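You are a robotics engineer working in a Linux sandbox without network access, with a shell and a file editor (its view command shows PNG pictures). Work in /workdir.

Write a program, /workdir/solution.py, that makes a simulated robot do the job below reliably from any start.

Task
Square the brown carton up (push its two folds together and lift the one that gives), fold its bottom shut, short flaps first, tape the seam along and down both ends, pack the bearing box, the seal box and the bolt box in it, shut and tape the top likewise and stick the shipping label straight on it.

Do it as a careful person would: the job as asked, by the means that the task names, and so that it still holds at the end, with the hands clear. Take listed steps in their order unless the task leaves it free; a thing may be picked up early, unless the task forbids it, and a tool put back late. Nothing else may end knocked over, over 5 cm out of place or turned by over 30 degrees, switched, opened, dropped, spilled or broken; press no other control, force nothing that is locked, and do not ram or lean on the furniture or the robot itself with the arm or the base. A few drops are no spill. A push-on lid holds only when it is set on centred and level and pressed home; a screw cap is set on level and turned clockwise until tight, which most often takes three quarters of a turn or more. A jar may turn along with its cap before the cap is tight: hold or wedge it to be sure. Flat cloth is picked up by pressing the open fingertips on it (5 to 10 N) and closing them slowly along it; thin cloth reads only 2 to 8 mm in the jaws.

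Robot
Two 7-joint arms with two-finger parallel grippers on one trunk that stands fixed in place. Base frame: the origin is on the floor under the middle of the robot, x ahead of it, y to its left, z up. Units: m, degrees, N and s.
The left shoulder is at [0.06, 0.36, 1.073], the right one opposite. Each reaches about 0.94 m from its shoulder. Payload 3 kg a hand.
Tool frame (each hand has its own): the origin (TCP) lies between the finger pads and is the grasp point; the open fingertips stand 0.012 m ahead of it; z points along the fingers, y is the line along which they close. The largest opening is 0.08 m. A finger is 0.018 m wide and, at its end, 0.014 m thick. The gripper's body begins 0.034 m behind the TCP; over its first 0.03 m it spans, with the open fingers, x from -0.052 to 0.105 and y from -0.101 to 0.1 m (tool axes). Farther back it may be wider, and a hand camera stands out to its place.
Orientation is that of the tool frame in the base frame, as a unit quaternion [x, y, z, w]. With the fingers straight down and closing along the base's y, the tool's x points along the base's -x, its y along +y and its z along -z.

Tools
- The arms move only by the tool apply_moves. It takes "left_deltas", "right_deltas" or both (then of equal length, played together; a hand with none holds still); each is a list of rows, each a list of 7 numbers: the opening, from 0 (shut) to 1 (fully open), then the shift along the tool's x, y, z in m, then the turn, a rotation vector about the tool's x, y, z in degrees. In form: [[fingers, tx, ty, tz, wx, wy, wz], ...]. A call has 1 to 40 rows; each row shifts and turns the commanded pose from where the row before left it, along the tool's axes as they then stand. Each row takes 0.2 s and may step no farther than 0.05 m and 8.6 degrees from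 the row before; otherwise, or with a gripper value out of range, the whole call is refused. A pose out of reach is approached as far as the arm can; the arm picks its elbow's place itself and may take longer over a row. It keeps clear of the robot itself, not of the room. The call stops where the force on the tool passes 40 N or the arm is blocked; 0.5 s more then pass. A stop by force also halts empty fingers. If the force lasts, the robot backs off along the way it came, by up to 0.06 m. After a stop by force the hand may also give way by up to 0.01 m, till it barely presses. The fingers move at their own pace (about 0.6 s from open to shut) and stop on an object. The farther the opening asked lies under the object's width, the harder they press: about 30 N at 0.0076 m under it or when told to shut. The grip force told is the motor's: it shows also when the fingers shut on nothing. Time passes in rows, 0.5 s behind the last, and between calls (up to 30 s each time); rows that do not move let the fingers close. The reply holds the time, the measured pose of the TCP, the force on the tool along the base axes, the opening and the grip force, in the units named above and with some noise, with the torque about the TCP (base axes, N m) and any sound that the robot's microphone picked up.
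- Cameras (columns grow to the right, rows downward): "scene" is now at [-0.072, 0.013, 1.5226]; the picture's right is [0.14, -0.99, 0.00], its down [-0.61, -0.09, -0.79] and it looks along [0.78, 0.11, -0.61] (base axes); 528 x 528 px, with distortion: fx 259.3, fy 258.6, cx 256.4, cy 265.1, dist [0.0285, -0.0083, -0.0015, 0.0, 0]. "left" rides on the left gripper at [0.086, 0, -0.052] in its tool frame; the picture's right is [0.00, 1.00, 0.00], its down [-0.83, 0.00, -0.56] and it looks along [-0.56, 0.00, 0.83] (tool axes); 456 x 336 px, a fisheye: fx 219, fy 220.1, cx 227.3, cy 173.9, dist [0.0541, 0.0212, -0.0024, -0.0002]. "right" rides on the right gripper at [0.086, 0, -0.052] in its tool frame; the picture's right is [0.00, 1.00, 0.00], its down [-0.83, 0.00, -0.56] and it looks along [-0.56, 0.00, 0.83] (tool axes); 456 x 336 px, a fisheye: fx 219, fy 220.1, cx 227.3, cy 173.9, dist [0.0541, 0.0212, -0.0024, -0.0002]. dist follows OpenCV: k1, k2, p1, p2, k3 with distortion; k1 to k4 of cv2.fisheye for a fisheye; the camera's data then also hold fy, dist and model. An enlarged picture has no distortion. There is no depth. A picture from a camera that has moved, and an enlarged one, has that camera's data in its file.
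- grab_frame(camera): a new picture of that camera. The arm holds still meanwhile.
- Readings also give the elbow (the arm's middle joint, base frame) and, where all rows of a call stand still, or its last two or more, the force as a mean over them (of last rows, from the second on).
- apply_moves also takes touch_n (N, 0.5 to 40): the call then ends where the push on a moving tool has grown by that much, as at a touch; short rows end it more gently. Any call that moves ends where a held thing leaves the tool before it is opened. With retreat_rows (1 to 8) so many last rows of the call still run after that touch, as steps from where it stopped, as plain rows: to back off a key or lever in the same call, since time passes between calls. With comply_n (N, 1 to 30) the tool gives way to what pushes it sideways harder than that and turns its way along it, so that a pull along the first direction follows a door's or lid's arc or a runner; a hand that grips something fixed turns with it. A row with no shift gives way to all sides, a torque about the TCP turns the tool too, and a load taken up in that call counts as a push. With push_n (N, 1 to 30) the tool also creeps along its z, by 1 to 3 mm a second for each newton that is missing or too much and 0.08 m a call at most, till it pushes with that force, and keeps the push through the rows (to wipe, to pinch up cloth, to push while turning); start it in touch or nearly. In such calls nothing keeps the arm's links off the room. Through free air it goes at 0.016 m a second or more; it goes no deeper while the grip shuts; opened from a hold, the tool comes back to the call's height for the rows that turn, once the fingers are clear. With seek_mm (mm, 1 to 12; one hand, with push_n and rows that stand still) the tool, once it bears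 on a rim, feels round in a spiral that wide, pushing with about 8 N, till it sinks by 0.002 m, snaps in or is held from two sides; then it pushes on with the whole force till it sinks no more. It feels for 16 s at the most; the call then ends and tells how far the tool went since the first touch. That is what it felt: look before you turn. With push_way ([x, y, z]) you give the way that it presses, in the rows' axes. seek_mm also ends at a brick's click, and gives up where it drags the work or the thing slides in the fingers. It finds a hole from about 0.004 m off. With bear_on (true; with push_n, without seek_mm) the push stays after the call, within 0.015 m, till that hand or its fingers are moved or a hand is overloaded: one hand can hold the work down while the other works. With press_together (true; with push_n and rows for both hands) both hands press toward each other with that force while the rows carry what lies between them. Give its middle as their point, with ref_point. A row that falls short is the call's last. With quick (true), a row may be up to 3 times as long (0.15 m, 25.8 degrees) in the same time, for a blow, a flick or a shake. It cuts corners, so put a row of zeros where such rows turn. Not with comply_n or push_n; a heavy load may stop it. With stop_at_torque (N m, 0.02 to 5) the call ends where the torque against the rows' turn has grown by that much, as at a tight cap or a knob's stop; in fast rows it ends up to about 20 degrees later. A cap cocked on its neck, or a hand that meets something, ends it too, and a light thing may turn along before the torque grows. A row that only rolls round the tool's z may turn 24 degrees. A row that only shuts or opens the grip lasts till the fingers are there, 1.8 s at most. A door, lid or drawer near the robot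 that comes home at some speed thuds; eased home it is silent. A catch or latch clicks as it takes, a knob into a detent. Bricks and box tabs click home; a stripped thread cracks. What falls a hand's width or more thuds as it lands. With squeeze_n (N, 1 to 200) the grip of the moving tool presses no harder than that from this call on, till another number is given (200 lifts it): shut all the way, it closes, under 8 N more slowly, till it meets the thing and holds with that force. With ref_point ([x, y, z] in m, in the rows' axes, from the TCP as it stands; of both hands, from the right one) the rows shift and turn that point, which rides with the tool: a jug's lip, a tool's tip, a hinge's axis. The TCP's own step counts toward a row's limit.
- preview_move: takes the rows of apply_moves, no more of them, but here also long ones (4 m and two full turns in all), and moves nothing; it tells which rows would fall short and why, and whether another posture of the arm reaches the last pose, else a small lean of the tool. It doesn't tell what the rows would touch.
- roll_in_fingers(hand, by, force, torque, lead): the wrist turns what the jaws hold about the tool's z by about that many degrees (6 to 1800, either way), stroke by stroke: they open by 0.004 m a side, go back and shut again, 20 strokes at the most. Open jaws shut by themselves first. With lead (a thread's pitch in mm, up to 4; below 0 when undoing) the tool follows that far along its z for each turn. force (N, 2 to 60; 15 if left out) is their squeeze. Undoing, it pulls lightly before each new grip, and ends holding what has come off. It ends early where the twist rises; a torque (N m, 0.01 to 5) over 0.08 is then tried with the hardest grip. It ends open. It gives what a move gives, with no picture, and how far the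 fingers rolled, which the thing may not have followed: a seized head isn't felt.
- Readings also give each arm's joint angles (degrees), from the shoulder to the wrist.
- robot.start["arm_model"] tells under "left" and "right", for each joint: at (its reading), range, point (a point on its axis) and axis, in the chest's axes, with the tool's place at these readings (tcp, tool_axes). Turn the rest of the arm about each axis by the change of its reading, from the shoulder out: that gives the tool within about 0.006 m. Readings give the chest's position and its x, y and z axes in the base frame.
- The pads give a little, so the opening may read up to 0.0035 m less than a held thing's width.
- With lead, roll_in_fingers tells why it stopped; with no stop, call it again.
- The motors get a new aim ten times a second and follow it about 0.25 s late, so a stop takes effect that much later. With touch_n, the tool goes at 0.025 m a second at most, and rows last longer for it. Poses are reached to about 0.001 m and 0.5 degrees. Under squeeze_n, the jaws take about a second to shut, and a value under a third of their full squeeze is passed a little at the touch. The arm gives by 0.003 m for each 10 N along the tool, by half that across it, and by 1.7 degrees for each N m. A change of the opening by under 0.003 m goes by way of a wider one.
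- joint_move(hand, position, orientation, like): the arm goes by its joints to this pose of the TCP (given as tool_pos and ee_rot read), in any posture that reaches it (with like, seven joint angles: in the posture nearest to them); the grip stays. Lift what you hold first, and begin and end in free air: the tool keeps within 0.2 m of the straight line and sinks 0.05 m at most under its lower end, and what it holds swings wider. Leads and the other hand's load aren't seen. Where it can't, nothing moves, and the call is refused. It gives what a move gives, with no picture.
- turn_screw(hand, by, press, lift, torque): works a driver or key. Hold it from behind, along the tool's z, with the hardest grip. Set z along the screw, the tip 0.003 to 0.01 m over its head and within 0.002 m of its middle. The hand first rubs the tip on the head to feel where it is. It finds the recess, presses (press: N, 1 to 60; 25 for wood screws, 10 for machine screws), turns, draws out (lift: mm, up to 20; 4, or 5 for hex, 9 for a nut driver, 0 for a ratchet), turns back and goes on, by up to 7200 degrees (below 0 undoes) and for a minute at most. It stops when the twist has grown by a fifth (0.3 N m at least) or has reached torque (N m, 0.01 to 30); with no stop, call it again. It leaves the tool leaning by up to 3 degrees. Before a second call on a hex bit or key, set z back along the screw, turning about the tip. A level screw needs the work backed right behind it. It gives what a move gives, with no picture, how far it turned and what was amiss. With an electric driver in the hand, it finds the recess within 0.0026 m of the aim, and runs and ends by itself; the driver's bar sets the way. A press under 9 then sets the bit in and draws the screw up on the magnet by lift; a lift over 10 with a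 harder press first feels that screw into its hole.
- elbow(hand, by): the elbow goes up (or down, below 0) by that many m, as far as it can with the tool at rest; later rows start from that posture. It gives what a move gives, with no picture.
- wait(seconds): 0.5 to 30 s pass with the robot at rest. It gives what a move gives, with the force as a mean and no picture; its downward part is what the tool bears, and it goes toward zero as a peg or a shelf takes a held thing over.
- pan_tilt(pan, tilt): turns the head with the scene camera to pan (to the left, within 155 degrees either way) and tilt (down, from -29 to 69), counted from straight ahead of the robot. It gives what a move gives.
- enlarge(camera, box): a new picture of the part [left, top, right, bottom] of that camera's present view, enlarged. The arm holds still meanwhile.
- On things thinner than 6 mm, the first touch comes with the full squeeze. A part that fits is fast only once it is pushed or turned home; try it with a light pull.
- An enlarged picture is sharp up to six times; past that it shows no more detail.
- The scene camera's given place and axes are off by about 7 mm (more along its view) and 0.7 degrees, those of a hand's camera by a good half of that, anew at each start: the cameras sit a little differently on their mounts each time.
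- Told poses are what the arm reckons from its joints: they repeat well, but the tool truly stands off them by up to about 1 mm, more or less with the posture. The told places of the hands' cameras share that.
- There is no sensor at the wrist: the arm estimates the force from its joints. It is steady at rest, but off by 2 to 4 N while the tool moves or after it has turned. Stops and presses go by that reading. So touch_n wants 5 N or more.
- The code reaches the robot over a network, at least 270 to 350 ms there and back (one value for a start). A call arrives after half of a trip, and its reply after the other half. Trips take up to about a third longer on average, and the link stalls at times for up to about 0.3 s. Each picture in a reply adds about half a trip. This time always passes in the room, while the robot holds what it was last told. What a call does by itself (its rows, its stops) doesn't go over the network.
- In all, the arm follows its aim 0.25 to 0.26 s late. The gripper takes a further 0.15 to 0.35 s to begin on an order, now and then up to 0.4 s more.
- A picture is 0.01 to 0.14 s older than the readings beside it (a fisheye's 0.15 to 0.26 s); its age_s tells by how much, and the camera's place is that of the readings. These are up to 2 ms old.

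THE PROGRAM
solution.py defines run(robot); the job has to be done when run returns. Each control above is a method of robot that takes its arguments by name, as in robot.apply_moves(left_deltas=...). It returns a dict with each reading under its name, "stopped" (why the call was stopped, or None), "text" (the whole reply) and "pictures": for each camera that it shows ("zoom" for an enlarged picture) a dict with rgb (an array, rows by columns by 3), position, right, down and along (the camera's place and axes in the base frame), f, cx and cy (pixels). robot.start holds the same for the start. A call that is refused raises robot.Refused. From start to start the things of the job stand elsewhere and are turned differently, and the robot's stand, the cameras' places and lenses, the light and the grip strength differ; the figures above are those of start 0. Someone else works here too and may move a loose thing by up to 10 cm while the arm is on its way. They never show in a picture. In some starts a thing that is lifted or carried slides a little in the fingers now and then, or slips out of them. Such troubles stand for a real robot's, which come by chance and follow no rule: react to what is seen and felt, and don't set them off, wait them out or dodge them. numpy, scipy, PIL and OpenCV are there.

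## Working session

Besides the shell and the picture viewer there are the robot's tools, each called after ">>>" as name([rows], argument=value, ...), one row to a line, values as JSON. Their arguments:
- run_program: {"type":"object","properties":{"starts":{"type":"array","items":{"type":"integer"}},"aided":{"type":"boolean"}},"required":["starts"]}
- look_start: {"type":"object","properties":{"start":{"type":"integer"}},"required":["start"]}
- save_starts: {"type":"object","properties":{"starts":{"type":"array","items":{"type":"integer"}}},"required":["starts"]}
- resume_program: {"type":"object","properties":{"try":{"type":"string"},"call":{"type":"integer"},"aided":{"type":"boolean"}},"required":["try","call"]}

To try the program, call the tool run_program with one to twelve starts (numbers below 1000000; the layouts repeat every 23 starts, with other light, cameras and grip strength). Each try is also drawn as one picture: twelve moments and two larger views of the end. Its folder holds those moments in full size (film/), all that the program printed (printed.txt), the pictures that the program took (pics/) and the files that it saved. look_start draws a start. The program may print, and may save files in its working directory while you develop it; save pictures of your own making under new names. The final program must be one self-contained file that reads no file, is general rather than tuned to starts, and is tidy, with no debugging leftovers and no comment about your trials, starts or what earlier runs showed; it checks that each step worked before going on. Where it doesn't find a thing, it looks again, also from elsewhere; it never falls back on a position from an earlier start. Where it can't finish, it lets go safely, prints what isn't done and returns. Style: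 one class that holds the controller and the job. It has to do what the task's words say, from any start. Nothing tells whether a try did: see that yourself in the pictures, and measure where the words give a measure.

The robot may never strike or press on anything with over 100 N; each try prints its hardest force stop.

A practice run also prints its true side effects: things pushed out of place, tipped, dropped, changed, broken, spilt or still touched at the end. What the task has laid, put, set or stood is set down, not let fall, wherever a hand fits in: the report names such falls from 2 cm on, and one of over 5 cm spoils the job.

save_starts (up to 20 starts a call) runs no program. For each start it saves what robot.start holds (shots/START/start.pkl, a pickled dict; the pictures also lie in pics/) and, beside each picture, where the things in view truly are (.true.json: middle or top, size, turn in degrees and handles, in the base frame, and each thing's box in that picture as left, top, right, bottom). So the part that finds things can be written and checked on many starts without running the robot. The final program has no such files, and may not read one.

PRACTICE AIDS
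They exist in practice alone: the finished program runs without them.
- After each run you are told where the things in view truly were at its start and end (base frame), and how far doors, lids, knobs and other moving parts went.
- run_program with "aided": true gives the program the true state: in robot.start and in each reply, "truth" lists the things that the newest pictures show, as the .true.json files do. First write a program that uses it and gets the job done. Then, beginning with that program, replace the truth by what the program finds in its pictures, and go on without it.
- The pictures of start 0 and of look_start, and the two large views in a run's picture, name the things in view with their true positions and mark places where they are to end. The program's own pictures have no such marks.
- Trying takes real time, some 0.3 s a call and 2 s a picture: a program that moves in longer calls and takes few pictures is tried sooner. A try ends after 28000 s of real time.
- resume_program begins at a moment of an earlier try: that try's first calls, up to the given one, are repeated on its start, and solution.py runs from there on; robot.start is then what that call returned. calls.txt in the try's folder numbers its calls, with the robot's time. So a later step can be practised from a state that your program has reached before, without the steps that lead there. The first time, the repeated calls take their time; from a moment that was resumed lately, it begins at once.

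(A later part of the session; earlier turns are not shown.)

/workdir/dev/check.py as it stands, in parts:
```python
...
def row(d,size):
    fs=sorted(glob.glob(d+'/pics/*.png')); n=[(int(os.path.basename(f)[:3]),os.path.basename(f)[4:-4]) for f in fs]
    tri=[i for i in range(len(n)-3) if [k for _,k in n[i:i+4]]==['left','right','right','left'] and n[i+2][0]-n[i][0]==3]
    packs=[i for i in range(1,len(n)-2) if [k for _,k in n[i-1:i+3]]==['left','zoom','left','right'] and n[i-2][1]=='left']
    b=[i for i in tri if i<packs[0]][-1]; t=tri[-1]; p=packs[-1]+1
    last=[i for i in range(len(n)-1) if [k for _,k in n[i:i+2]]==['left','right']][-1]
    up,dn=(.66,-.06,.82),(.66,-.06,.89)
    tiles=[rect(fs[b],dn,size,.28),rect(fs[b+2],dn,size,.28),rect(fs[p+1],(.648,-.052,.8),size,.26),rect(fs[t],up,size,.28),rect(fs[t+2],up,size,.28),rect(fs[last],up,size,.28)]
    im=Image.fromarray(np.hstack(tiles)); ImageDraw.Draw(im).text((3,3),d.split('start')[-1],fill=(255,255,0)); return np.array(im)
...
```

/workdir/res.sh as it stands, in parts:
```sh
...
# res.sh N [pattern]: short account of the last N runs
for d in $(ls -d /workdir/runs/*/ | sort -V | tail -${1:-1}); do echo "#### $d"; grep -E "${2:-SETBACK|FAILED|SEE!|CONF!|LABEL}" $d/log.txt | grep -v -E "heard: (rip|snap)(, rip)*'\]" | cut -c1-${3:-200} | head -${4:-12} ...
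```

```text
truly, at the end (base frame, m): brown carton middle [0.623, -0.132, 0.792], turned 150.0 degrees; shipping label middle [0.675, -0.034, 0.845], turned -120.0 degrees; brown carton left top flap middle [0.718, -0.1, 0.839], turned to 89.8 degrees (shut 90.0, open 0.0); brown carton front top flap middle [0.643, -0.099, 0.843], turned to 90.0 degrees (shut 90.0, open 0.0); brown carton right top flap middle [0.601, -0.028, 0.839], turned to 89.8 degrees (shut 90.0, open 0.0); brown carton back top flap middle [0.677, -0.029, 0.843], turned to 90.1 degrees (shut 90.0, open 0.0); brown carton left wall middle [0.752, -0.118, 0.792], turned to 87.5 degrees (shut 90.0, open 0.0); brown carton right wall middle [0.568, -0.01, 0.792], turned to 87.5 degrees (shut 90.0, open 0.0); brown carton back wall middle [0.696, 0.004, 0.792], turned to 92.5 degrees (shut 90.0, open 0.0); blue tape gun middle [0.755, -0.357, 0.769], turned 11.0 degrees
truly, parts that move: brown carton back bottom flap turns from 90 (shut) to 0 (open) degrees: 0 at the start, 0 to 90.3 on the way, 90 at the end; brown carton back wall turns from 90 (shut) to 0 (open) degrees: 178 at the start, 45 to 178 on the way, 92.5 at the end; brown carton back top flap turns from 90 (shut) to 0 (open) degrees: 0 at the start, -78 to 90.3 on the way, 90.1 at the end; brown carton front bottom flap turns from 90 (shut) to 0 (open) degrees: 0 at the start, 0 to 90.4 on the way, 90 at the end; brown carton left bottom flap turns from 90 (shut) to 0 (open) degrees: 0 at the start, 0 to 111 on the way, 89.7 at the end; brown carton left wall turns from 90 (shut) to 0 (open) degrees: 2 at the start, 2 to 135 on the way, 87.5 at the end; brown carton front top flap turns from 90 (shut) to 0 (open) degrees: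 0 at the start, -77.8 to 90.4 on the way, 90 at the end; brown carton left top flap turns from 90 (shut) to 0 (open) degrees: 0 at the start, -74.8 to 106.7 on the way, 89.8 at the end
The carton is packed, taped and labelled.

start 154: the program ran to its end; ended at 1254 s after 579 calls; force stops 0; side effects: none; picture: runs/084_start154/film.png
truly, at the start (base frame, m): brown carton middle [0.73, 0.06, 0.742], turned -90.0 degrees; bearing box middle [0.65, 0.34, 0.752], turned -93.0 degrees; brown carton inside top [0.685, 0.06, 0.818], turned -90.0 degrees; seal box middle [0.66, 0.24, 0.75], turned -86.0 degrees; bolt box middle [0.91, 0.175, 0.757], turned -93.0 degrees; shipping label middle [0.815, 0.335, 0.815], turned -90.0 degrees; brown carton back bottom flap middle [0.641, -0.09, 0.751], turned to 0.0 degrees (shut 90.0, open 0.0); brown carton back wall middle [0.73, -0.09, 0.751], turned to 178.0 degrees (shut 90.0, open 0.0); brown carton front bottom flap middle [0.641, 0.06, 0.742], turned to 0.0 degrees (shut 90.0, open 0.0); brown carton left bottom flap middle [0.645, 0.09, 0.748], turned to 0.0 degrees (shut 90.0, open 0.0); brown carton back top flap middle [0.819, -0.09, 0.751], turned to 0.0 degrees (shut 90.0, open 0.0); brown carton left wall middle [0.73, 0.09, 0.748], turned to 2.0 degrees (shut 90.0, open 0.0); label feeder middle [0.841, 0.335, 0.777], turned -90.0 degrees; blue tape gun middle [0.754, -0.356, 0.769], turned 10.0 degrees; brown carton front top flap middle [0.819, 0.06, 0.742], turned to 0.0 degrees (shut 90.0, open 0.0); brown carton left top flap middle [0.815, 0.09, 0.748], turned to 0.0 degrees (shut 90.0, open 0.0)
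truly, at the end (base frame, m): brown carton middle [0.625, -0.131, 0.793], turned 150.0 degrees; shipping label middle [0.676, -0.031, 0.845], turned -119.0 degrees; brown carton left top flap middle [0.719, -0.099, 0.839], turned to 89.7 degrees (shut 90.0, open 0.0); brown carton front top flap middle [0.644, -0.098, 0.843], turned to 90.0 degrees (shut 90.0, open 0.0); brown carton right top flap middle [0.602, -0.027, 0.839], turned to 89.7 degrees (shut 90.0, open 0.0); brown carton back top flap middle [0.677, -0.028, 0.843], turned to 90.0 degrees (shut 90.0, open 0.0); brown carton left wall middle [0.753, -0.116, 0.792], turned to 87.5 degrees (shut 90.0, open 0.0); brown carton right wall middle [0.568, -0.01, 0.792], turned to 87.5 degrees (shut 90.0, open 0.0); brown carton back wall middle [0.696, 0.005, 0.792], turned to 92.5 degrees (shut 90.0, open 0.0); blue tape gun middle [0.755, -0.356, 0.769], turned 11.0 degrees
truly, parts that move: brown carton back bottom flap turns from 90 (shut) to 0 (open) degrees: 0 at the start, -0.1 to 90.3 on the way, 89.9 at the end; brown carton back wall turns from 90 (shut) to 0 (open) degrees: 178 at the start, 45 to 178 on the way, 92.5 at the end; brown carton front bottom flap turns from 90 (shut) to 0 (open) degrees: 0 at the start, -0.1 to 90.4 on the way, 89.9 at the end; brown carton left bottom flap turns from 90 (shut) to 0 (open) degrees: 0 at the start, 0 to 107.5 on the way, 89.7 at the end; brown carton back top flap turns from 90 (shut) to 0 (open) degrees: 0 at the start, -77.7 to 90.3 on the way, 90 at the end; brown carton left wall turns from 90 (shut) to 0 (open) degrees: 2 at the start, 2 to 135 on the way, 87.5 at the end; brown carton front top flap turns from 90 (shut) to 0 (open) degrees: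 0 at the start, -78.6 to 90.4 on the way, 90 at the end; brown carton left top flap turns from 90 (shut) to 0 (open) degrees: 0 at the start, -75.1 to 107.7 on the way, 89.7 at the end
The carton is packed, taped and labelled.

start 155: the program ran to its end; ended at 1285 s after 592 calls; force stops 0; side effects: none; picture: runs/084_start155/film.png
truly, at the start (base frame, m): bearing box middle [0.65, 0.34, 0.752], turned -93.0 degrees; brown carton inside top [0.685, 0.06, 0.818], turned -90.0 degrees; seal box middle [0.66, 0.24, 0.75], turned -86.0 degrees; bolt box middle [0.91, 0.175, 0.757], turned -93.0 degrees; shipping label middle [0.815, 0.335, 0.815], turned -90.0 degrees; brown carton right bottom flap middle [0.645, -0.12, 0.744], turned to -0.0 degrees (shut 90.0, open 0.0); brown carton back bottom flap middle [0.641, -0.09, 0.751], turned to 0.0 degrees (shut 90.0, open 0.0); brown carton back wall middle [0.73, -0.09, 0.751], turned to 178.0 degrees (shut 90.0, open 0.0); blue tape gun middle [0.754, -0.356, 0.769], turned 10.0 degrees; brown carton back top flap middle [0.819, -0.09, 0.751], turned to 0.0 degrees (shut 90.0, open 0.0); brown carton left bottom flap middle [0.645, 0.09, 0.748], turned to 0.0 degrees (shut 90.0, open 0.0); brown carton front bottom flap middle [0.641, 0.06, 0.742], turned to 0.0 degrees (shut 90.0, open 0.0); brown carton left wall middle [0.73, 0.09, 0.748], turned to 2.0 degrees (shut 90.0, open 0.0)
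truly, at the end (base frame, m): brown carton middle [0.623, -0.131, 0.793], turned 150.0 degrees; shipping label middle [0.673, -0.033, 0.845], turned -119.0 degrees; brown carton left top flap middle [0.717, -0.099, 0.839], turned to 89.7 degrees (shut 90.0, open 0.0); brown carton right top flap middle [0.599, -0.028, 0.839], turned to 89.7 degrees (shut 90.0, open 0.0); brown carton front top flap middle [0.642, -0.098, 0.843], turned to 90.0 degrees (shut 90.0, open 0.0); brown carton back top flap middle [0.674, -0.028, 0.843], turned to 90.0 degrees (shut 90.0, open 0.0); brown carton left wall middle [0.751, -0.116, 0.792], turned to 87.5 degrees (shut 90.0, open 0.0); brown carton right wall middle [0.565, -0.01, 0.792], turned to 87.5 degrees (shut 90.0, open 0.0); brown carton back wall middle [0.693, 0.005, 0.792], turned to 92.5 degrees (shut 90.0, open 0.0); blue tape gun middle [0.754, -0.354, 0.769], turned 11.0 degrees
truly, parts that move: brown carton right bottom flap turns from 90 (shut) to 0 (open) degrees: -0 at the start, -0 to 108.9 on the way, 89.7 at the end; brown carton back bottom flap turns from 90 (shut) to 0 (open) degrees: 0 at the start, 0 to 90.3 on the way, 89.9 at the end; brown carton back wall turns from 90 (shut) to 0 (open) degrees: 178 at the start, 45 to 178 on the way, 92.5 at the end; brown carton back top flap turns from 90 (shut) to 0 (open) degrees: 0 at the start, -77.7 to 90.3 on the way, 90 at the end; brown carton left bottom flap turns from 90 (shut) to 0 (open) degrees: 0 at the start, 0 to 109.7 on the way, 89.7 at the end; brown carton front bottom flap turns from 90 (shut) to 0 (open) degrees: 0 at the start, 0 to 90.4 on the way, 89.9 at the end; brown carton left wall turns from 90 (shut) to 0 (open) degrees: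 2 at the start, 2 to 135 on the way, 87.5 at the end; brown carton left top flap turns from 90 (shut) to 0 (open) degrees: 0 at the start, -75.6 to 107.3 on the way, 89.7 at the end
Setback in packing the bearing box: stopped in row 7 (left hand): the held thing left the tool; the commanded pose is now the measured one
The carton is packed, taped and labelled.

start 156: the program ran to its end; ended at 1250 s after 571 calls; force stops 0; side effects: none; picture: runs/084_start156/film.png
truly, at the start (base frame, m): brown carton middle [0.73, 0.06, 0.742], turned -90.0 degrees; bearing box middle [0.65, 0.34, 0.752], turned -93.0 degrees; brown carton inside top [0.685, 0.06, 0.818], turned -90.0 degrees; seal box middle [0.66, 0.24, 0.75], turned -86.0 degrees; bolt box middle [0.91, 0.175, 0.757], turned -93.0 degrees; shipping label middle [0.815, 0.335, 0.815], turned -90.0 degrees; brown carton back bottom flap middle [0.641, -0.09, 0.751], turned to 0.0 degrees (shut 90.0, open 0.0); brown carton back wall middle [0.73, -0.09, 0.751], turned to 178.0 degrees (shut 90.0, open 0.0); blue tape gun middle [0.754, -0.356, 0.769], turned 10.0 degrees; brown carton back top flap middle [0.819, -0.09, 0.751], turned to 0.0 degrees (shut 90.0, open 0.0); brown carton front bottom flap middle [0.641, 0.06, 0.742], turned to 0.0 degrees (shut 90.0, open 0.0); brown carton left bottom flap middle [0.645, 0.09, 0.748], turned to 0.0 degrees (shut 90.0, open 0.0); brown carton left wall middle [0.73, 0.09, 0.748], turned to 2.0 degrees (shut 90.0, open 0.0); brown carton front top flap middle [0.819, 0.06, 0.742], turned to 0.0 degrees (shut 90.0, open 0.0); brown carton left top flap middle [0.815, 0.09, 0.748], turned to 0.0 degrees (shut 90.0, open 0.0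); label feeder middle [0.841, 0.335, 0.777], turned -90.0 degrees
truly, at the end (base frame, m): brown carton middle [0.625, -0.131, 0.792], turned 150.0 degrees; shipping label middle [0.677, -0.035, 0.845], turned -120.0 degrees; brown carton left top flap middle [0.719, -0.099, 0.839], turned to 89.7 degrees (shut 90.0, open 0.0); brown carton front top flap middle [0.644, -0.098, 0.843], turned to 90.0 degrees (shut 90.0, open 0.0); brown carton right top flap middle [0.602, -0.027, 0.839], turned to 89.7 degrees (shut 90.0, open 0.0); brown carton back top flap middle [0.677, -0.028, 0.843], turned to 90.0 degrees (shut 90.0, open 0.0); brown carton left wall middle [0.753, -0.117, 0.792], turned to 87.5 degrees (shut 90.0, open 0.0); brown carton right wall middle [0.568, -0.009, 0.792], turned to 87.5 degrees (shut 90.0, open 0.0); brown carton back wall middle [0.697, 0.005, 0.792], turned to 92.5 degrees (shut 90.0, open 0.0); blue tape gun middle [0.755, -0.355, 0.769], turned 11.0 degrees
truly, parts that move: brown carton back bottom flap turns from 90 (shut) to 0 (open) degrees: 0 at the start, -0.1 to 90.3 on the way, 90 at the end; brown carton back wall turns from 90 (shut) to 0 (open) degrees: 178 at the start, 45 to 178 on the way, 92.5 at the end; brown carton back top flap turns from 90 (shut) to 0 (open) degrees: 0 at the start, -78.5 to 90.3 on the way, 90 at the end; brown carton front bottom flap turns from 90 (shut) to 0 (open) degrees: 0 at the start, -0.1 to 90.4 on the way, 89.9 at the end; brown carton left bottom flap turns from 90 (shut) to 0 (open) degrees: 0 at the start, 0 to 108.4 on the way, 89.7 at the end; brown carton left wall turns from 90 (shut) to 0 (open) degrees: 2 at the start, 2 to 135 on the way, 87.5 at the end; brown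 carton front top flap turns from 90 (shut) to 0 (open) degrees: 0 at the start, -78.2 to 90.4 on the way, 90 at the end; brown carton left top flap turns from 90 (shut) to 0 (open) degrees: 0 at the start, -74.7 to 107.2 on the way, 89.7 at the end
The carton is packed, taped and labelled.

start 157: the program ran to its end; ended at 1242 s after 577 calls; force stops 0; side effects: none; picture: runs/084_start157/film.png
truly, at the start (base frame, m): bearing box middle [0.65, 0.34, 0.752], turned -93.0 degrees; brown carton inside top [0.685, 0.06, 0.818], turned -90.0 degrees; seal box middle [0.66, 0.24, 0.75], turned -86.0 degrees; bolt box middle [0.91, 0.175, 0.757], turned -93.0 degrees; shipping label middle [0.815, 0.335, 0.815], turned -90.0 degrees; brown carton back bottom flap middle [0.641, -0.09, 0.751], turned to 0.0 degrees (shut 90.0, open 0.0); brown carton right bottom flap middle [0.645, -0.12, 0.744], turned to -0.0 degrees (shut 90.0, open 0.0); brown carton front bottom flap middle [0.641, 0.06, 0.742], turned to 0.0 degrees (shut 90.0, open 0.0); brown carton left bottom flap middle [0.645, 0.09, 0.748], turned to 0.0 degrees (shut 90.0, open 0.0); label feeder middle [0.841, 0.335, 0.777], turned -90.0 degrees; brown carton back wall middle [0.73, -0.09, 0.751], turned to 178.0 degrees (shut 90.0, open 0.0)
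truly, at the end (base frame, m): brown carton middle [0.622, -0.13, 0.793], turned 150.0 degrees; shipping label middle [0.673, -0.032, 0.845], turned -120.0 degrees; brown carton left top flap middle [0.716, -0.098, 0.839], turned to 89.7 degrees (shut 90.0, open 0.0); brown carton right top flap middle [0.599, -0.026, 0.839], turned to 89.7 degrees (shut 90.0, open 0.0); brown carton front top flap middle [0.641, -0.097, 0.843], turned to 90.0 degrees (shut 90.0, open 0.0); brown carton back top flap middle [0.674, -0.027, 0.843], turned to 90.0 degrees (shut 90.0, open 0.0); brown carton right wall middle [0.565, -0.009, 0.792], turned to 87.5 degrees (shut 90.0, open 0.0); brown carton left wall middle [0.75, -0.115, 0.792], turned to 87.5 degrees (shut 90.0, open 0.0); brown carton back wall middle [0.693, 0.006, 0.792], turned to 92.5 degrees (shut 90.0, open 0.0); blue tape gun middle [0.754, -0.357, 0.769], turned 10.0 degrees
truly, parts that move: brown carton back bottom flap turns from 90 (shut) to 0 (open) degrees: 0 at the start, 0 to 90.3 on the way, 89.9 at the end; brown carton right bottom flap turns from 90 (shut) to 0 (open) degrees: -0 at the start, -0 to 108 on the way, 89.7 at the end; brown carton front bottom flap turns from 90 (shut) to 0 (open) degrees: 0 at the start, 0 to 90.4 on the way, 89.9 at the end; brown carton left bottom flap turns from 90 (shut) to 0 (open) degrees: 0 at the start, 0 to 108.3 on the way, 89.7 at the end; brown carton back wall turns from 90 (shut) to 0 (open) degrees: 178 at the start, 45 to 178 on the way, 92.5 at the end; brown carton back top flap turns from 90 (shut) to 0 (open) degrees: 0 at the start, -78.2 to 90.3 on the way, 90 at the end; brown carton left wall turns from 90 (shut) to 0 (open) degrees: 2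 at the start, 2 to 135 on the way, 87.5 at the end; brown carton left top flap turns from 90 (shut) to 0 (open) degrees: 0 at the start, -75.9 to 107 on the way, 89.7 at the end
The carton is packed, taped and labelled.

start 158: the program ran to its end; ended at 1246 s after 582 calls; force stops 0; side effects: none; picture: runs/084_start158/film.png
truly, at the start (base frame, m): bearing box middle [0.65, 0.34, 0.752], turned -93.0 degrees; brown carton inside top [0.685, 0.06, 0.818], turned -90.0 degrees; seal box middle [0.66, 0.24, 0.75], turned -86.0 degrees; bolt box middle [0.91, 0.175, 0.757], turned -93.0 degrees; shipping label middle [0.815, 0.335, 0.815], turned -90.0 degrees; brown carton back bottom flap middle [0.641, -0.09, 0.751], turned to 0.0 degrees (shut 90.0, open 0.0); brown carton right bottom flap middle [0.645, -0.12, 0.744], turned to -0.0 degrees (shut 90.0, open 0.0); brown carton left bottom flap middle [0.645, 0.09, 0.748], turned to 0.0 degrees (shut 90.0, open 0.0); brown carton front bottom flap middle [0.641, 0.06, 0.742], turned to 0.0 degrees (shut 90.0, open 0.0)
truly, at the end (base frame, m): brown carton middle [0.621, -0.13, 0.793], turned 149.0 degrees; shipping label middle [0.675, -0.031, 0.845], turned -120.0 degrees; brown carton left top flap middle [0.716, -0.098, 0.839], turned to 89.7 degrees (shut 90.0, open 0.0); brown carton right top flap middle [0.599, -0.025, 0.839], turned to 89.7 degrees (shut 90.0, open 0.0); brown carton front top flap middle [0.64, -0.097, 0.843], turned to 90.0 degrees (shut 90.0, open 0.0); brown carton back top flap middle [0.674, -0.027, 0.843], turned to 90.0 degrees (shut 90.0, open 0.0); brown carton right wall middle [0.565, -0.007, 0.792], turned to 87.5 degrees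 (shut 90.0, open 0.0); brown carton left wall middle [0.749, -0.116, 0.792], turned to 87.5 degrees (shut 90.0, open 0.0); brown carton back wall middle [0.694, 0.006, 0.792], turned to 92.5 degrees (shut 90.0, open 0.0); blue tape gun middle [0.75, -0.357, 0.769], turned 11.0 degrees
truly, parts that move: brown carton back bottom flap turns from 90 (shut) to 0 (open) degrees: 0 at the start, -0.1 to 90.3 on the way, 89.9 at the end; brown carton right bottom flap turns from 90 (shut) to 0 (open) degrees: -0 at the start, -0 to 107.6 on the way, 89.7 at the end; brown carton left bottom flap turns from 90 (shut) to 0 (open) degrees: 0 at the start, 0 to 110.4 on the way, 89.7 at the end; brown carton front bottom flap turns from 90 (shut) to 0 (open) degrees: 0 at the start, 0 to 90.4 on the way, 89.9 at the end; brown carton back wall turns from 90 (shut) to 0 (open) degrees: 178 at the start, 45 to 178 on the way, 92.5 at the end; brown carton back top flap turns from 90 (shut) to 0 (open) degrees: 0 at the start, -78.1 to 90.3 on the way, 90 at the end; brown carton left wall turns from 90 (shut) to 0 (open) degrees: 2 at the start, 2 to 135 on the way, 87.5 at the end; brown carton left top flap turns from 90 (shut) to 0 (open) degrees: 0 at the start, -74.6 to 106 on the way, 89.7 at the end
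The carton is packed, taped and labelled.

start 159: the program ran to its end; ended at 1203 s after 572 calls; force stops 0; side effects: none; picture: runs/084_start159/film.png
truly, at the start (base frame, m): bearing box middle [0.65, 0.34, 0.752], turned -93.0 degrees; brown carton inside top [0.685, 0.06, 0.818], turned -90.0 degrees; seal box middle [0.66, 0.24, 0.75], turned -86.0 degrees; bolt box middle [0.91, 0.175, 0.757], turned -93.0 degrees; shipping label middle [0.815, 0.335, 0.815], turned -90.0 degrees; brown carton back bottom flap middle [0.641, -0.09, 0.751], turned to 0.0 degrees (shut 90.0, open 0.0); brown carton back wall middle [0.73, -0.09, 0.751], turned to 178.0 degrees (shut 90.0, open 0.0); brown carton front bottom flap middle [0.641, 0.06, 0.742], turned to 0.0 degrees (shut 90.0, open 0.0); brown carton left bottom flap middle [0.645, 0.09, 0.748], turned to 0.0 degrees (shut 90.0, open 0.0); brown carton back top flap middle [0.819, -0.09, 0.751], turned to 0.0 degrees (shut 90.0, open 0.0); brown carton left wall middle [0.73, 0.09, 0.748], turned to 2.0 degrees (shut 90.0, open 0.0); blue tape gun middle [0.754, -0.356, 0.769], turned 10.0 degrees; label feeder middle [0.841, 0.335, 0.777], turned -90.0 degrees
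truly, at the end (base frame, m): brown carton middle [0.622, -0.131, 0.793], turned 150.0 degrees; shipping label middle [0.675, -0.033, 0.845], turned -120.0 degrees; brown carton left top flap middle [0.716, -0.099, 0.839], turned to 89.7 degrees (shut 90.0, open 0.0); brown carton right top flap middle [0.599, -0.028, 0.839], turned to 89.7 degrees (shut 90.0, open 0.0); brown carton front top flap middle [0.641, -0.098, 0.843], turned to 90.0 degrees (shut 90.0, open 0.0); brown carton back top flap middle [0.674, -0.029, 0.843], turned to 90.0 degrees (shut 90.0, open 0.0); brown carton left wall middle [0.75, -0.117, 0.792], turned to 87.5 degrees (shut 90.0, open 0.0); brown carton right wall middle [0.565, -0.01, 0.792], turned to 87.5 degrees (shut 90.0, open 0.0); brown carton back wall middle [0.694, 0.004, 0.792], turned to 92.5 degrees (shut 90.0, open 0.0); blue tape gun middle [0.754, -0.356, 0.769], turned 11.0 degrees
truly, parts that move: brown carton back bottom flap turns from 90 (shut) to 0 (open) degrees: 0 at the start, 0 to 90.3 on the way, 89.9 at the end; brown carton back wall turns from 90 (shut) to 0 (open) degrees: 178 at the start, 45 to 178 on the way, 92.5 at the end; brown carton front bottom flap turns from 90 (shut) to 0 (open) degrees: 0 at the start, 0 to 90.4 on the way, 89.9 at the end; brown carton left bottom flap turns from 90 (shut) to 0 (open) degrees: 0 at the start, 0 to 109.6 on the way, 89.7 at the end; brown carton back top flap turns from 90 (shut) to 0 (open) degrees: 0 at the start, -77.9 to 90.3 on the way, 90 at the end; brown carton left wall turns from 90 (shut) to 0 (open) degrees: 2 at the start, 2 to 135 on the way, 87.5 at the end; brown carton right bottom flap turns from 90 (shut) to 0 (open) degrees: -0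 at the start, -0 to 108.6 on the way, 89.7 at the end; brown carton left top flap turns from 90 (shut) to 0 (open) degrees: 0 at the start, -74.9 to 106.2 on the way, 89.7 at the end
The carton is packed, taped and labelled.

start 160: the program ran to its end; ended at 1228 s after 577 calls; force stops 0; side effects: none; picture: runs/084_start160/film.png
truly, at the start (base frame, m): brown carton middle [0.73, 0.06, 0.742], turned -90.0 degrees; bearing box middle [0.65, 0.34, 0.752], turned -93.0 degrees; brown carton inside top [0.685, 0.06, 0.818], turned -90.0 degrees; seal box middle [0.66, 0.24, 0.75], turned -86.0 degrees; bolt box middle [0.91, 0.175, 0.757], turned -93.0 degrees; shipping label middle [0.815, 0.335, 0.815], turned -90.0 degrees; brown carton back bottom flap middle [0.641, -0.09, 0.751], turned to 0.0 degrees (shut 90.0, open 0.0); brown carton back wall middle [0.73, -0.09, 0.751], turned to 178.0 degrees (shut 90.0, open 0.0); brown carton back top flap middle [0.819, -0.09, 0.751], turned to 0.0 degrees (shut 90.0, open 0.0); blue tape gun middle [0.754, -0.356, 0.769], turned 10.0 degrees; brown carton front bottom flap middle [0.641, 0.06, 0.742], turned to 0.0 degrees (shut 90.0, open 0.0); brown carton left bottom flap middle [0.645, 0.09, 0.748], turned to 0.0 degrees (shut 90.0, open 0.0); brown carton left wall middle [0.73, 0.09, 0.748], turned to 2.0 degrees (shut 90.0, open 0.0); brown carton front top flap middle [0.819, 0.06, 0.742], turned to 0.0 degrees (shut 90.0, open 0.0); brown carton left top flap middle [0.815, 0.09, 0.748], turned to 0.0 degrees (shut 90.0, open 0.0); label feeder middle [0.841, 0.335, 0.777], turned -90.0 degrees
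truly, at the end (base frame, m): brown carton middle [0.624, -0.132, 0.793], turned 150.0 degrees; shipping label middle [0.676, -0.034, 0.845], turned -120.0 degrees; brown carton left top flap middle [0.719, -0.098, 0.839], turned to 89.7 degrees (shut 90.0, open 0.0); brown carton front top flap middle [0.643, -0.098, 0.843], turned to 90.0 degrees (shut 90.0, open 0.0); brown carton right top flap middle [0.601, -0.028, 0.839], turned to 89.7 degrees (shut 90.0, open 0.0); brown carton back top flap middle [0.676, -0.028, 0.843], turned to 90.0 degrees (shut 90.0, open 0.0); brown carton left wall middle [0.753, -0.116, 0.792], turned to 87.6 degrees (shut 90.0, open 0.0); brown carton right wall middle [0.567, -0.011, 0.792], turned to 87.6 degrees (shut 90.0, open 0.0); brown carton back wall middle [0.695, 0.005, 0.792], turned to 92.4 degrees (shut 90.0, open 0.0); blue tape gun middle [0.754, -0.356, 0.769], turned 10.0 degrees
truly, parts that move: brown carton back bottom flap turns from 90 (shut) to 0 (open) degrees: 0 at the start, 0 to 90.3 on the way, 89.9 at the end; brown carton back wall turns from 90 (shut) to 0 (open) degrees: 178 at the start, 45 to 178 on the way, 92.4 at the end; brown carton back top flap turns from 90 (shut) to 0 (open) degrees: 0 at the start, -77.8 to 90.3 on the way, 90 at the end; brown carton front bottom flap turns from 90 (shut) to 0 (open) degrees: 0 at the start, 0 to 90.4 on the way, 89.9 at the end; brown carton left bottom flap turns from 90 (shut) to 0 (open) degrees: 0 at the start, 0 to 109 on the way, 89.7 at the end; brown carton left wall turns from 90 (shut) to 0 (open) degrees: 2 at the start, 2 to 135 on the way, 87.6 at the end; brown carton front top flap turns from 90 (shut) to 0 (open) degrees: 0 at the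 start, -78.3 to 90.4 on the way, 90 at the end; brown carton left top flap turns from 90 (shut) to 0 (open) degrees: 0 at the start, -74.7 to 107 on the way, 89.7 at the end
The carton is packed, taped and labelled.

start 161: the program ran to its end; ended at 1283 s after 596 calls; force stops 0; side effects: none; picture: runs/084_start161/film.png
truly, at the start (base frame, m): brown carton middle [0.674, 0.072, 0.742], turned -89.0 degrees; bearing box middle [0.608, 0.34, 0.752], turned -78.0 degrees; brown carton inside top [0.63, 0.071, 0.818], turned -89.0 degrees; seal box middle [0.603, 0.251, 0.75], turned -85.0 degrees; bolt box middle [0.924, 0.163, 0.757], turned -101.0 degrees; shipping label middle [0.768, 0.316, 0.815], turned -56.0 degrees; brown carton back bottom flap middle [0.589, -0.08, 0.751], turned to 0.0 degrees (shut 90.0, open 0.0); label feeder middle [0.79, 0.33, 0.777], turned -56.0 degrees; brown carton front bottom flap middle [0.585, 0.07, 0.742], turned to 0.0 degrees (shut 90.0, open 0.0); brown carton left bottom flap middle [0.589, 0.1, 0.748], turned to 0.0 degrees (shut 90.0, open 0.0); brown carton back wall middle [0.678, -0.078, 0.751], turned to 178.0 degrees (shut 90.0, open 0.0)
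truly, at the end (base frame, m): brown carton middle [0.622, -0.129, 0.793], turned 150.0 degrees; shipping label middle [0.672, -0.029, 0.845], turned -120.0 degrees; brown carton left top flap middle [0.717, -0.096, 0.839], turned to 89.7 degrees (shut 90.0, open 0.0); brown carton right top flap middle [0.599, -0.026, 0.839], turned to 89.7 degrees (shut 90.0, open 0.0); brown carton front top flap middle [0.642, -0.096, 0.843], turned to 90.0 degrees (shut 90.0, open 0.0); brown carton back top flap middle [0.675, -0.026, 0.843], turned to 90.0 degrees (shut 90.0, open 0.0); brown carton right wall middle [0.566, -0.008, 0.792], turned to 87.7 degrees (shut 90.0, open 0.0); brown carton left wall middle [0.751, -0.114, 0.792], turned to 87.7 degrees (shut 90.0, open 0.0); brown carton back wall middle [0.694, 0.007, 0.792], turned to 92.3 degrees (shut 90.0, open 0.0); blue tape gun middle [0.858, -0.371, 0.769], turned 2.0 degrees
truly, parts that move: brown carton back bottom flap turns from 90 (shut) to 0 (open) degrees: 0 at the start, 0 to 90.3 on the way, 89.9 at the end; brown carton front bottom flap turns from 90 (shut) to 0 (open) degrees: 0 at the start, 0 to 90.4 on the way, 89.9 at the end; brown carton left bottom flap turns from 90 (shut) to 0 (open) degrees: 0 at the start, 0 to 108.4 on the way, 89.7 at the end; brown carton back wall turns from 90 (shut) to 0 (open) degrees: 178 at the start, 45 to 178 on the way, 92.3 at the end; brown carton back top flap turns from 90 (shut) to 0 (open) degrees: 0 at the start, -78.3 to 90.3 on the way, 90 at the end; brown carton left wall turns from 90 (shut) to 0 (open) degrees: 2 at the start, 2 to 135 on the way, 87.7 at the end; brown carton left top flap turns from 90 (shut) to 0 (open) degrees: 0 at the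 start, -75.9 to 107.2 on the way, 89.7 at the end; brown carton front top flap turns from 90 (shut) to 0 (open) degrees: 0 at the start, -78.9 to 90.4 on the way, 90 at the end
Setback in packing the bearing box: the bearing box is not in the hand
The carton is packed, taped and labelled.
```

```bash
cd /workdir && sed -i 's/and n\[i+2\]\[0\]-n\[i\]\[0\]==3\]/and n[i+1][0]-n[i][0]==1 and n[i+2][0]-n[i][0] in (3,4)]/' dev/check.py && python3 dev/check.py 084 150 151 152 153 154 155 && cp /tmp/m.png /tmp/m1.png && python3 dev/check.py 084 156 157 158 159 160 161 && cp /tmp/m.png /tmp/m2.png
```

```text
(no output)
```

View /tmp/m1.png

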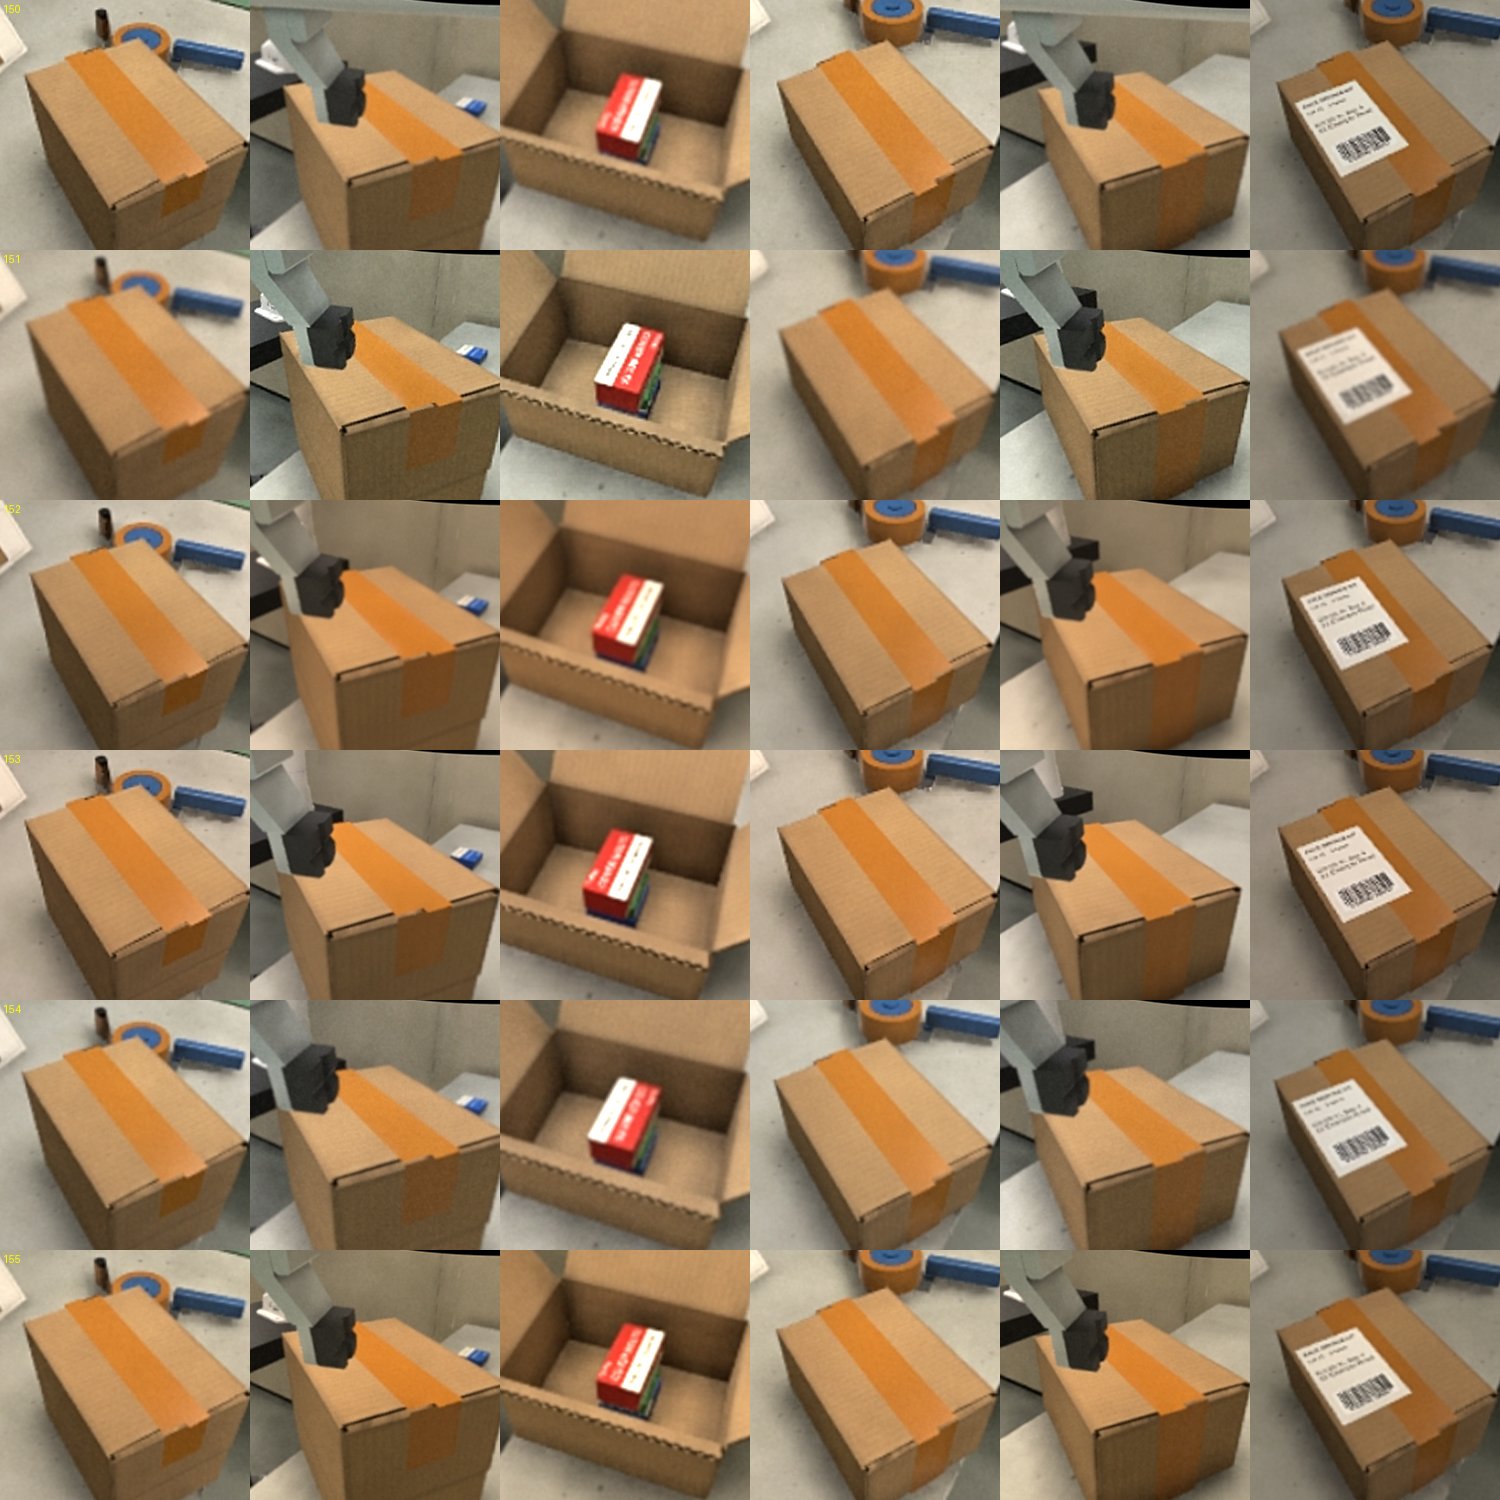

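View /tmp/m2.png

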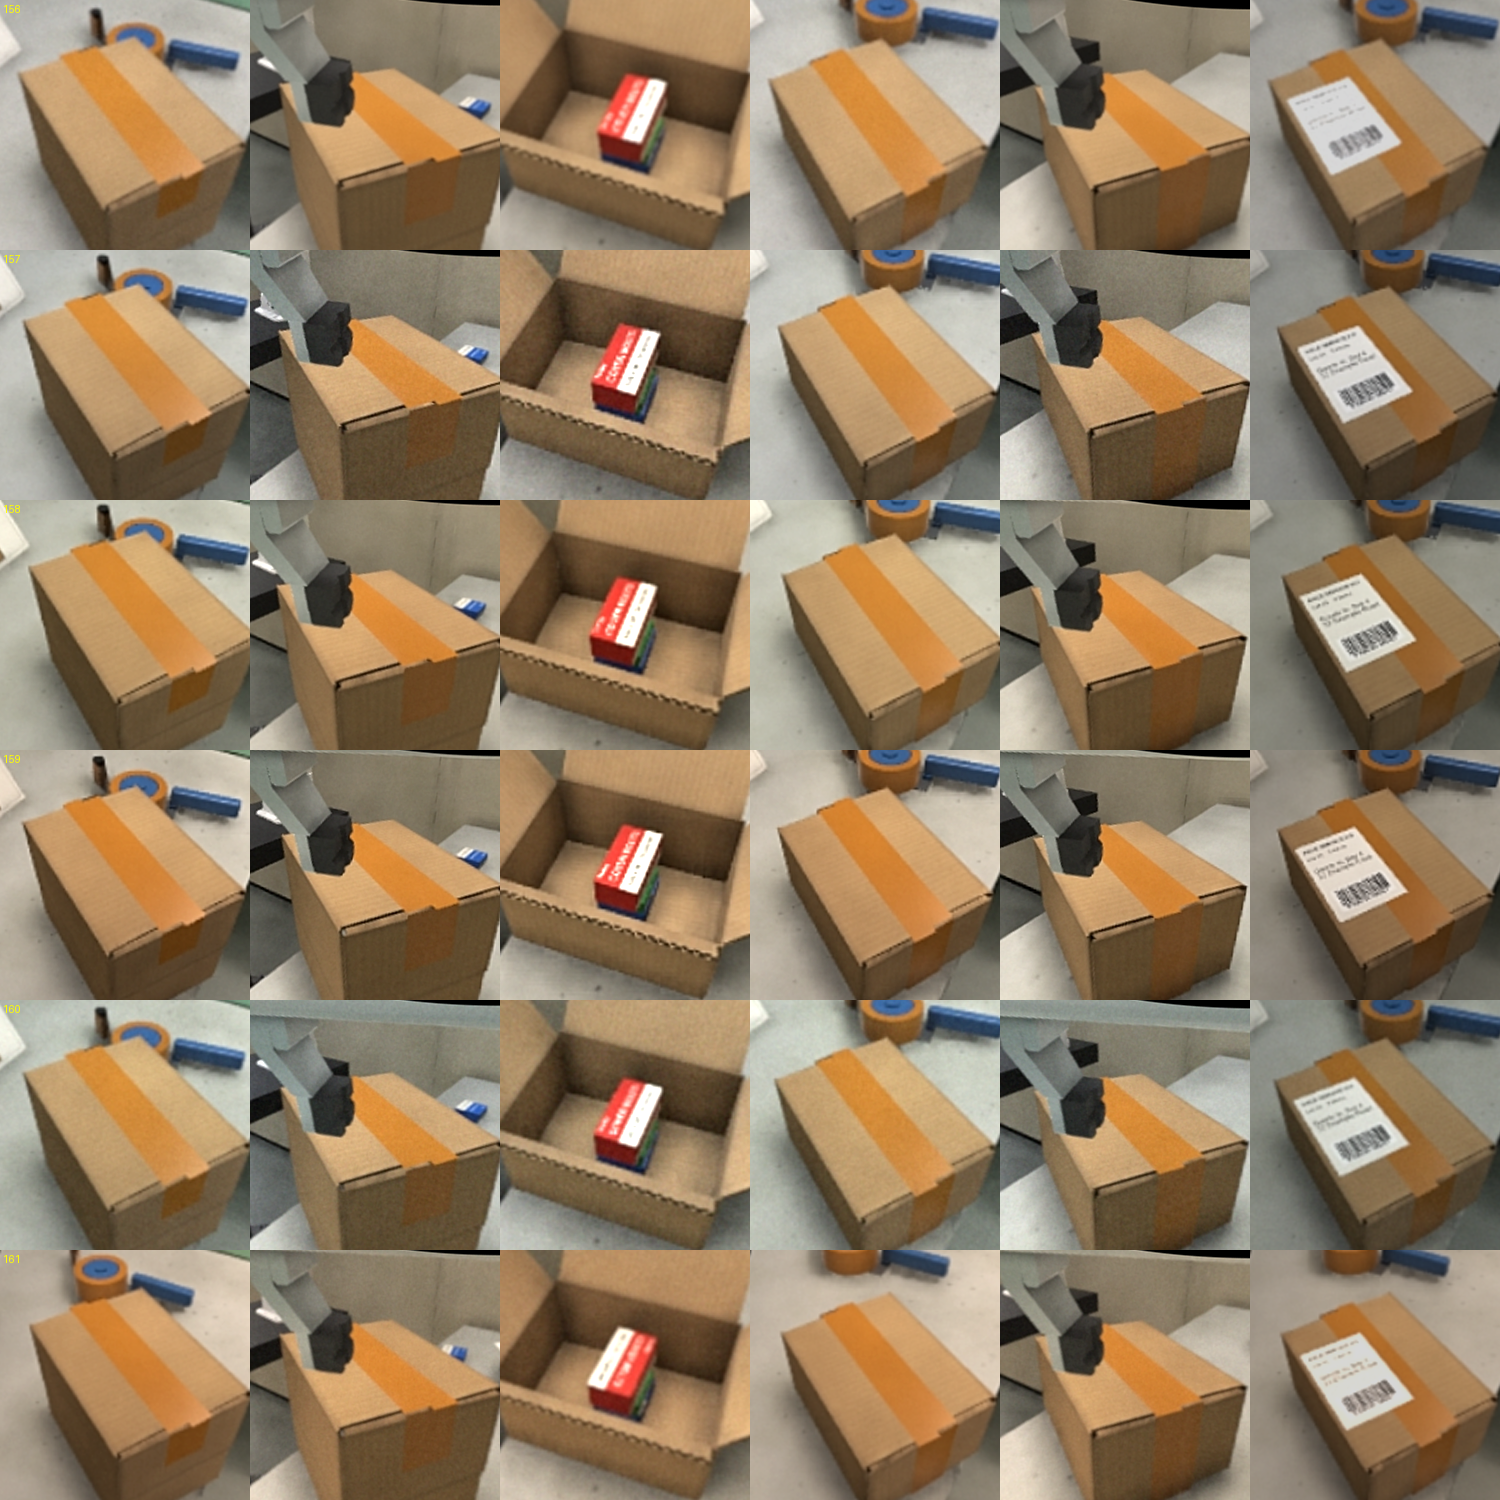

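```bash
cd /workdir && cmp solution.py runs/084_start161/solution.py && cmp solution.py runs/083_start138/solution.py && echo "same file"; grep -H -v "^The carton is packed" runs/08[34]_start*/printed.txt | sed 's#runs/08._##; s#/printed.txt##' | cut -c1-150; grep -n -B12 -A3 "is not in the hand" src/h_pack.py | cut -c1-140
```

```text
same file
start139:Setback in squaring the carton up: stopped in row 25 (right hand): the force on the tool passed its limit at 40 N (the readings are from afte
start141:Setback in sticking the label on: joint_move was refused: it found no way there; nothing moved
start146:Setback in taking the tape gun: stopped in row 32 (right hand): the held thing left the tool; the commanded pose is now the measured one
start148:Setback in taking the tape gun: stopped in row 32 (right hand): the held thing left the tool; the commanded pose is now the measured one
start148:Setback in packing the bolt box: the bolt box has moved
start149:Setback in packing the bolt box: the bolt box cannot be gripped
start150:Setback in packing the bearing box: the bearing box has moved
start151:Setback in packing the bearing box: the bearing box is not in the hand
start151:Setback in packing the bearing box: the bearing box has moved
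start155:Setback in packing the bearing box: stopped in row 7 (left hand): the held thing left the tool; the commanded pose is now the measured one
start161:Setback in packing the bearing box: the bearing box is not in the hand
119-                self.turn_to(90, PACKING_SPOT + Y * 0.07)
120-        else:
121-            raise RuntimeError(f"the {name} cannot be gripped")
122-        posture, grasp, carry, place = way
123-        _, width, height = BOXES[name]
124-        self.swing_to("left", carry[0], posture)
125-        self.move(left=shifted(grasp, Z * 0.07), jaws=min(1.0, (width + 0.02) / SPAN))
126-        self.confirm(name, "left", [block(*self.boxes[name])])
127-        self.move(left=grasp, step=0.005, touch_n=12)
128-        if self.measured("left")[0][2] > grasp[0][2] + 0.005:
129-            raise RuntimeError(f"something is in the way of the {name}")
130-        if not height - 0.005 < self.grip("left", 0.0) < width + 0.005:
131:            raise RuntimeError(f"the {name} is not in the hand")
132-        self.carried = ("left", put_back)
133-        self.move(left=shifted(grasp, Z * 0.02), step=0.01)
134-        self.move(left=carry)
```

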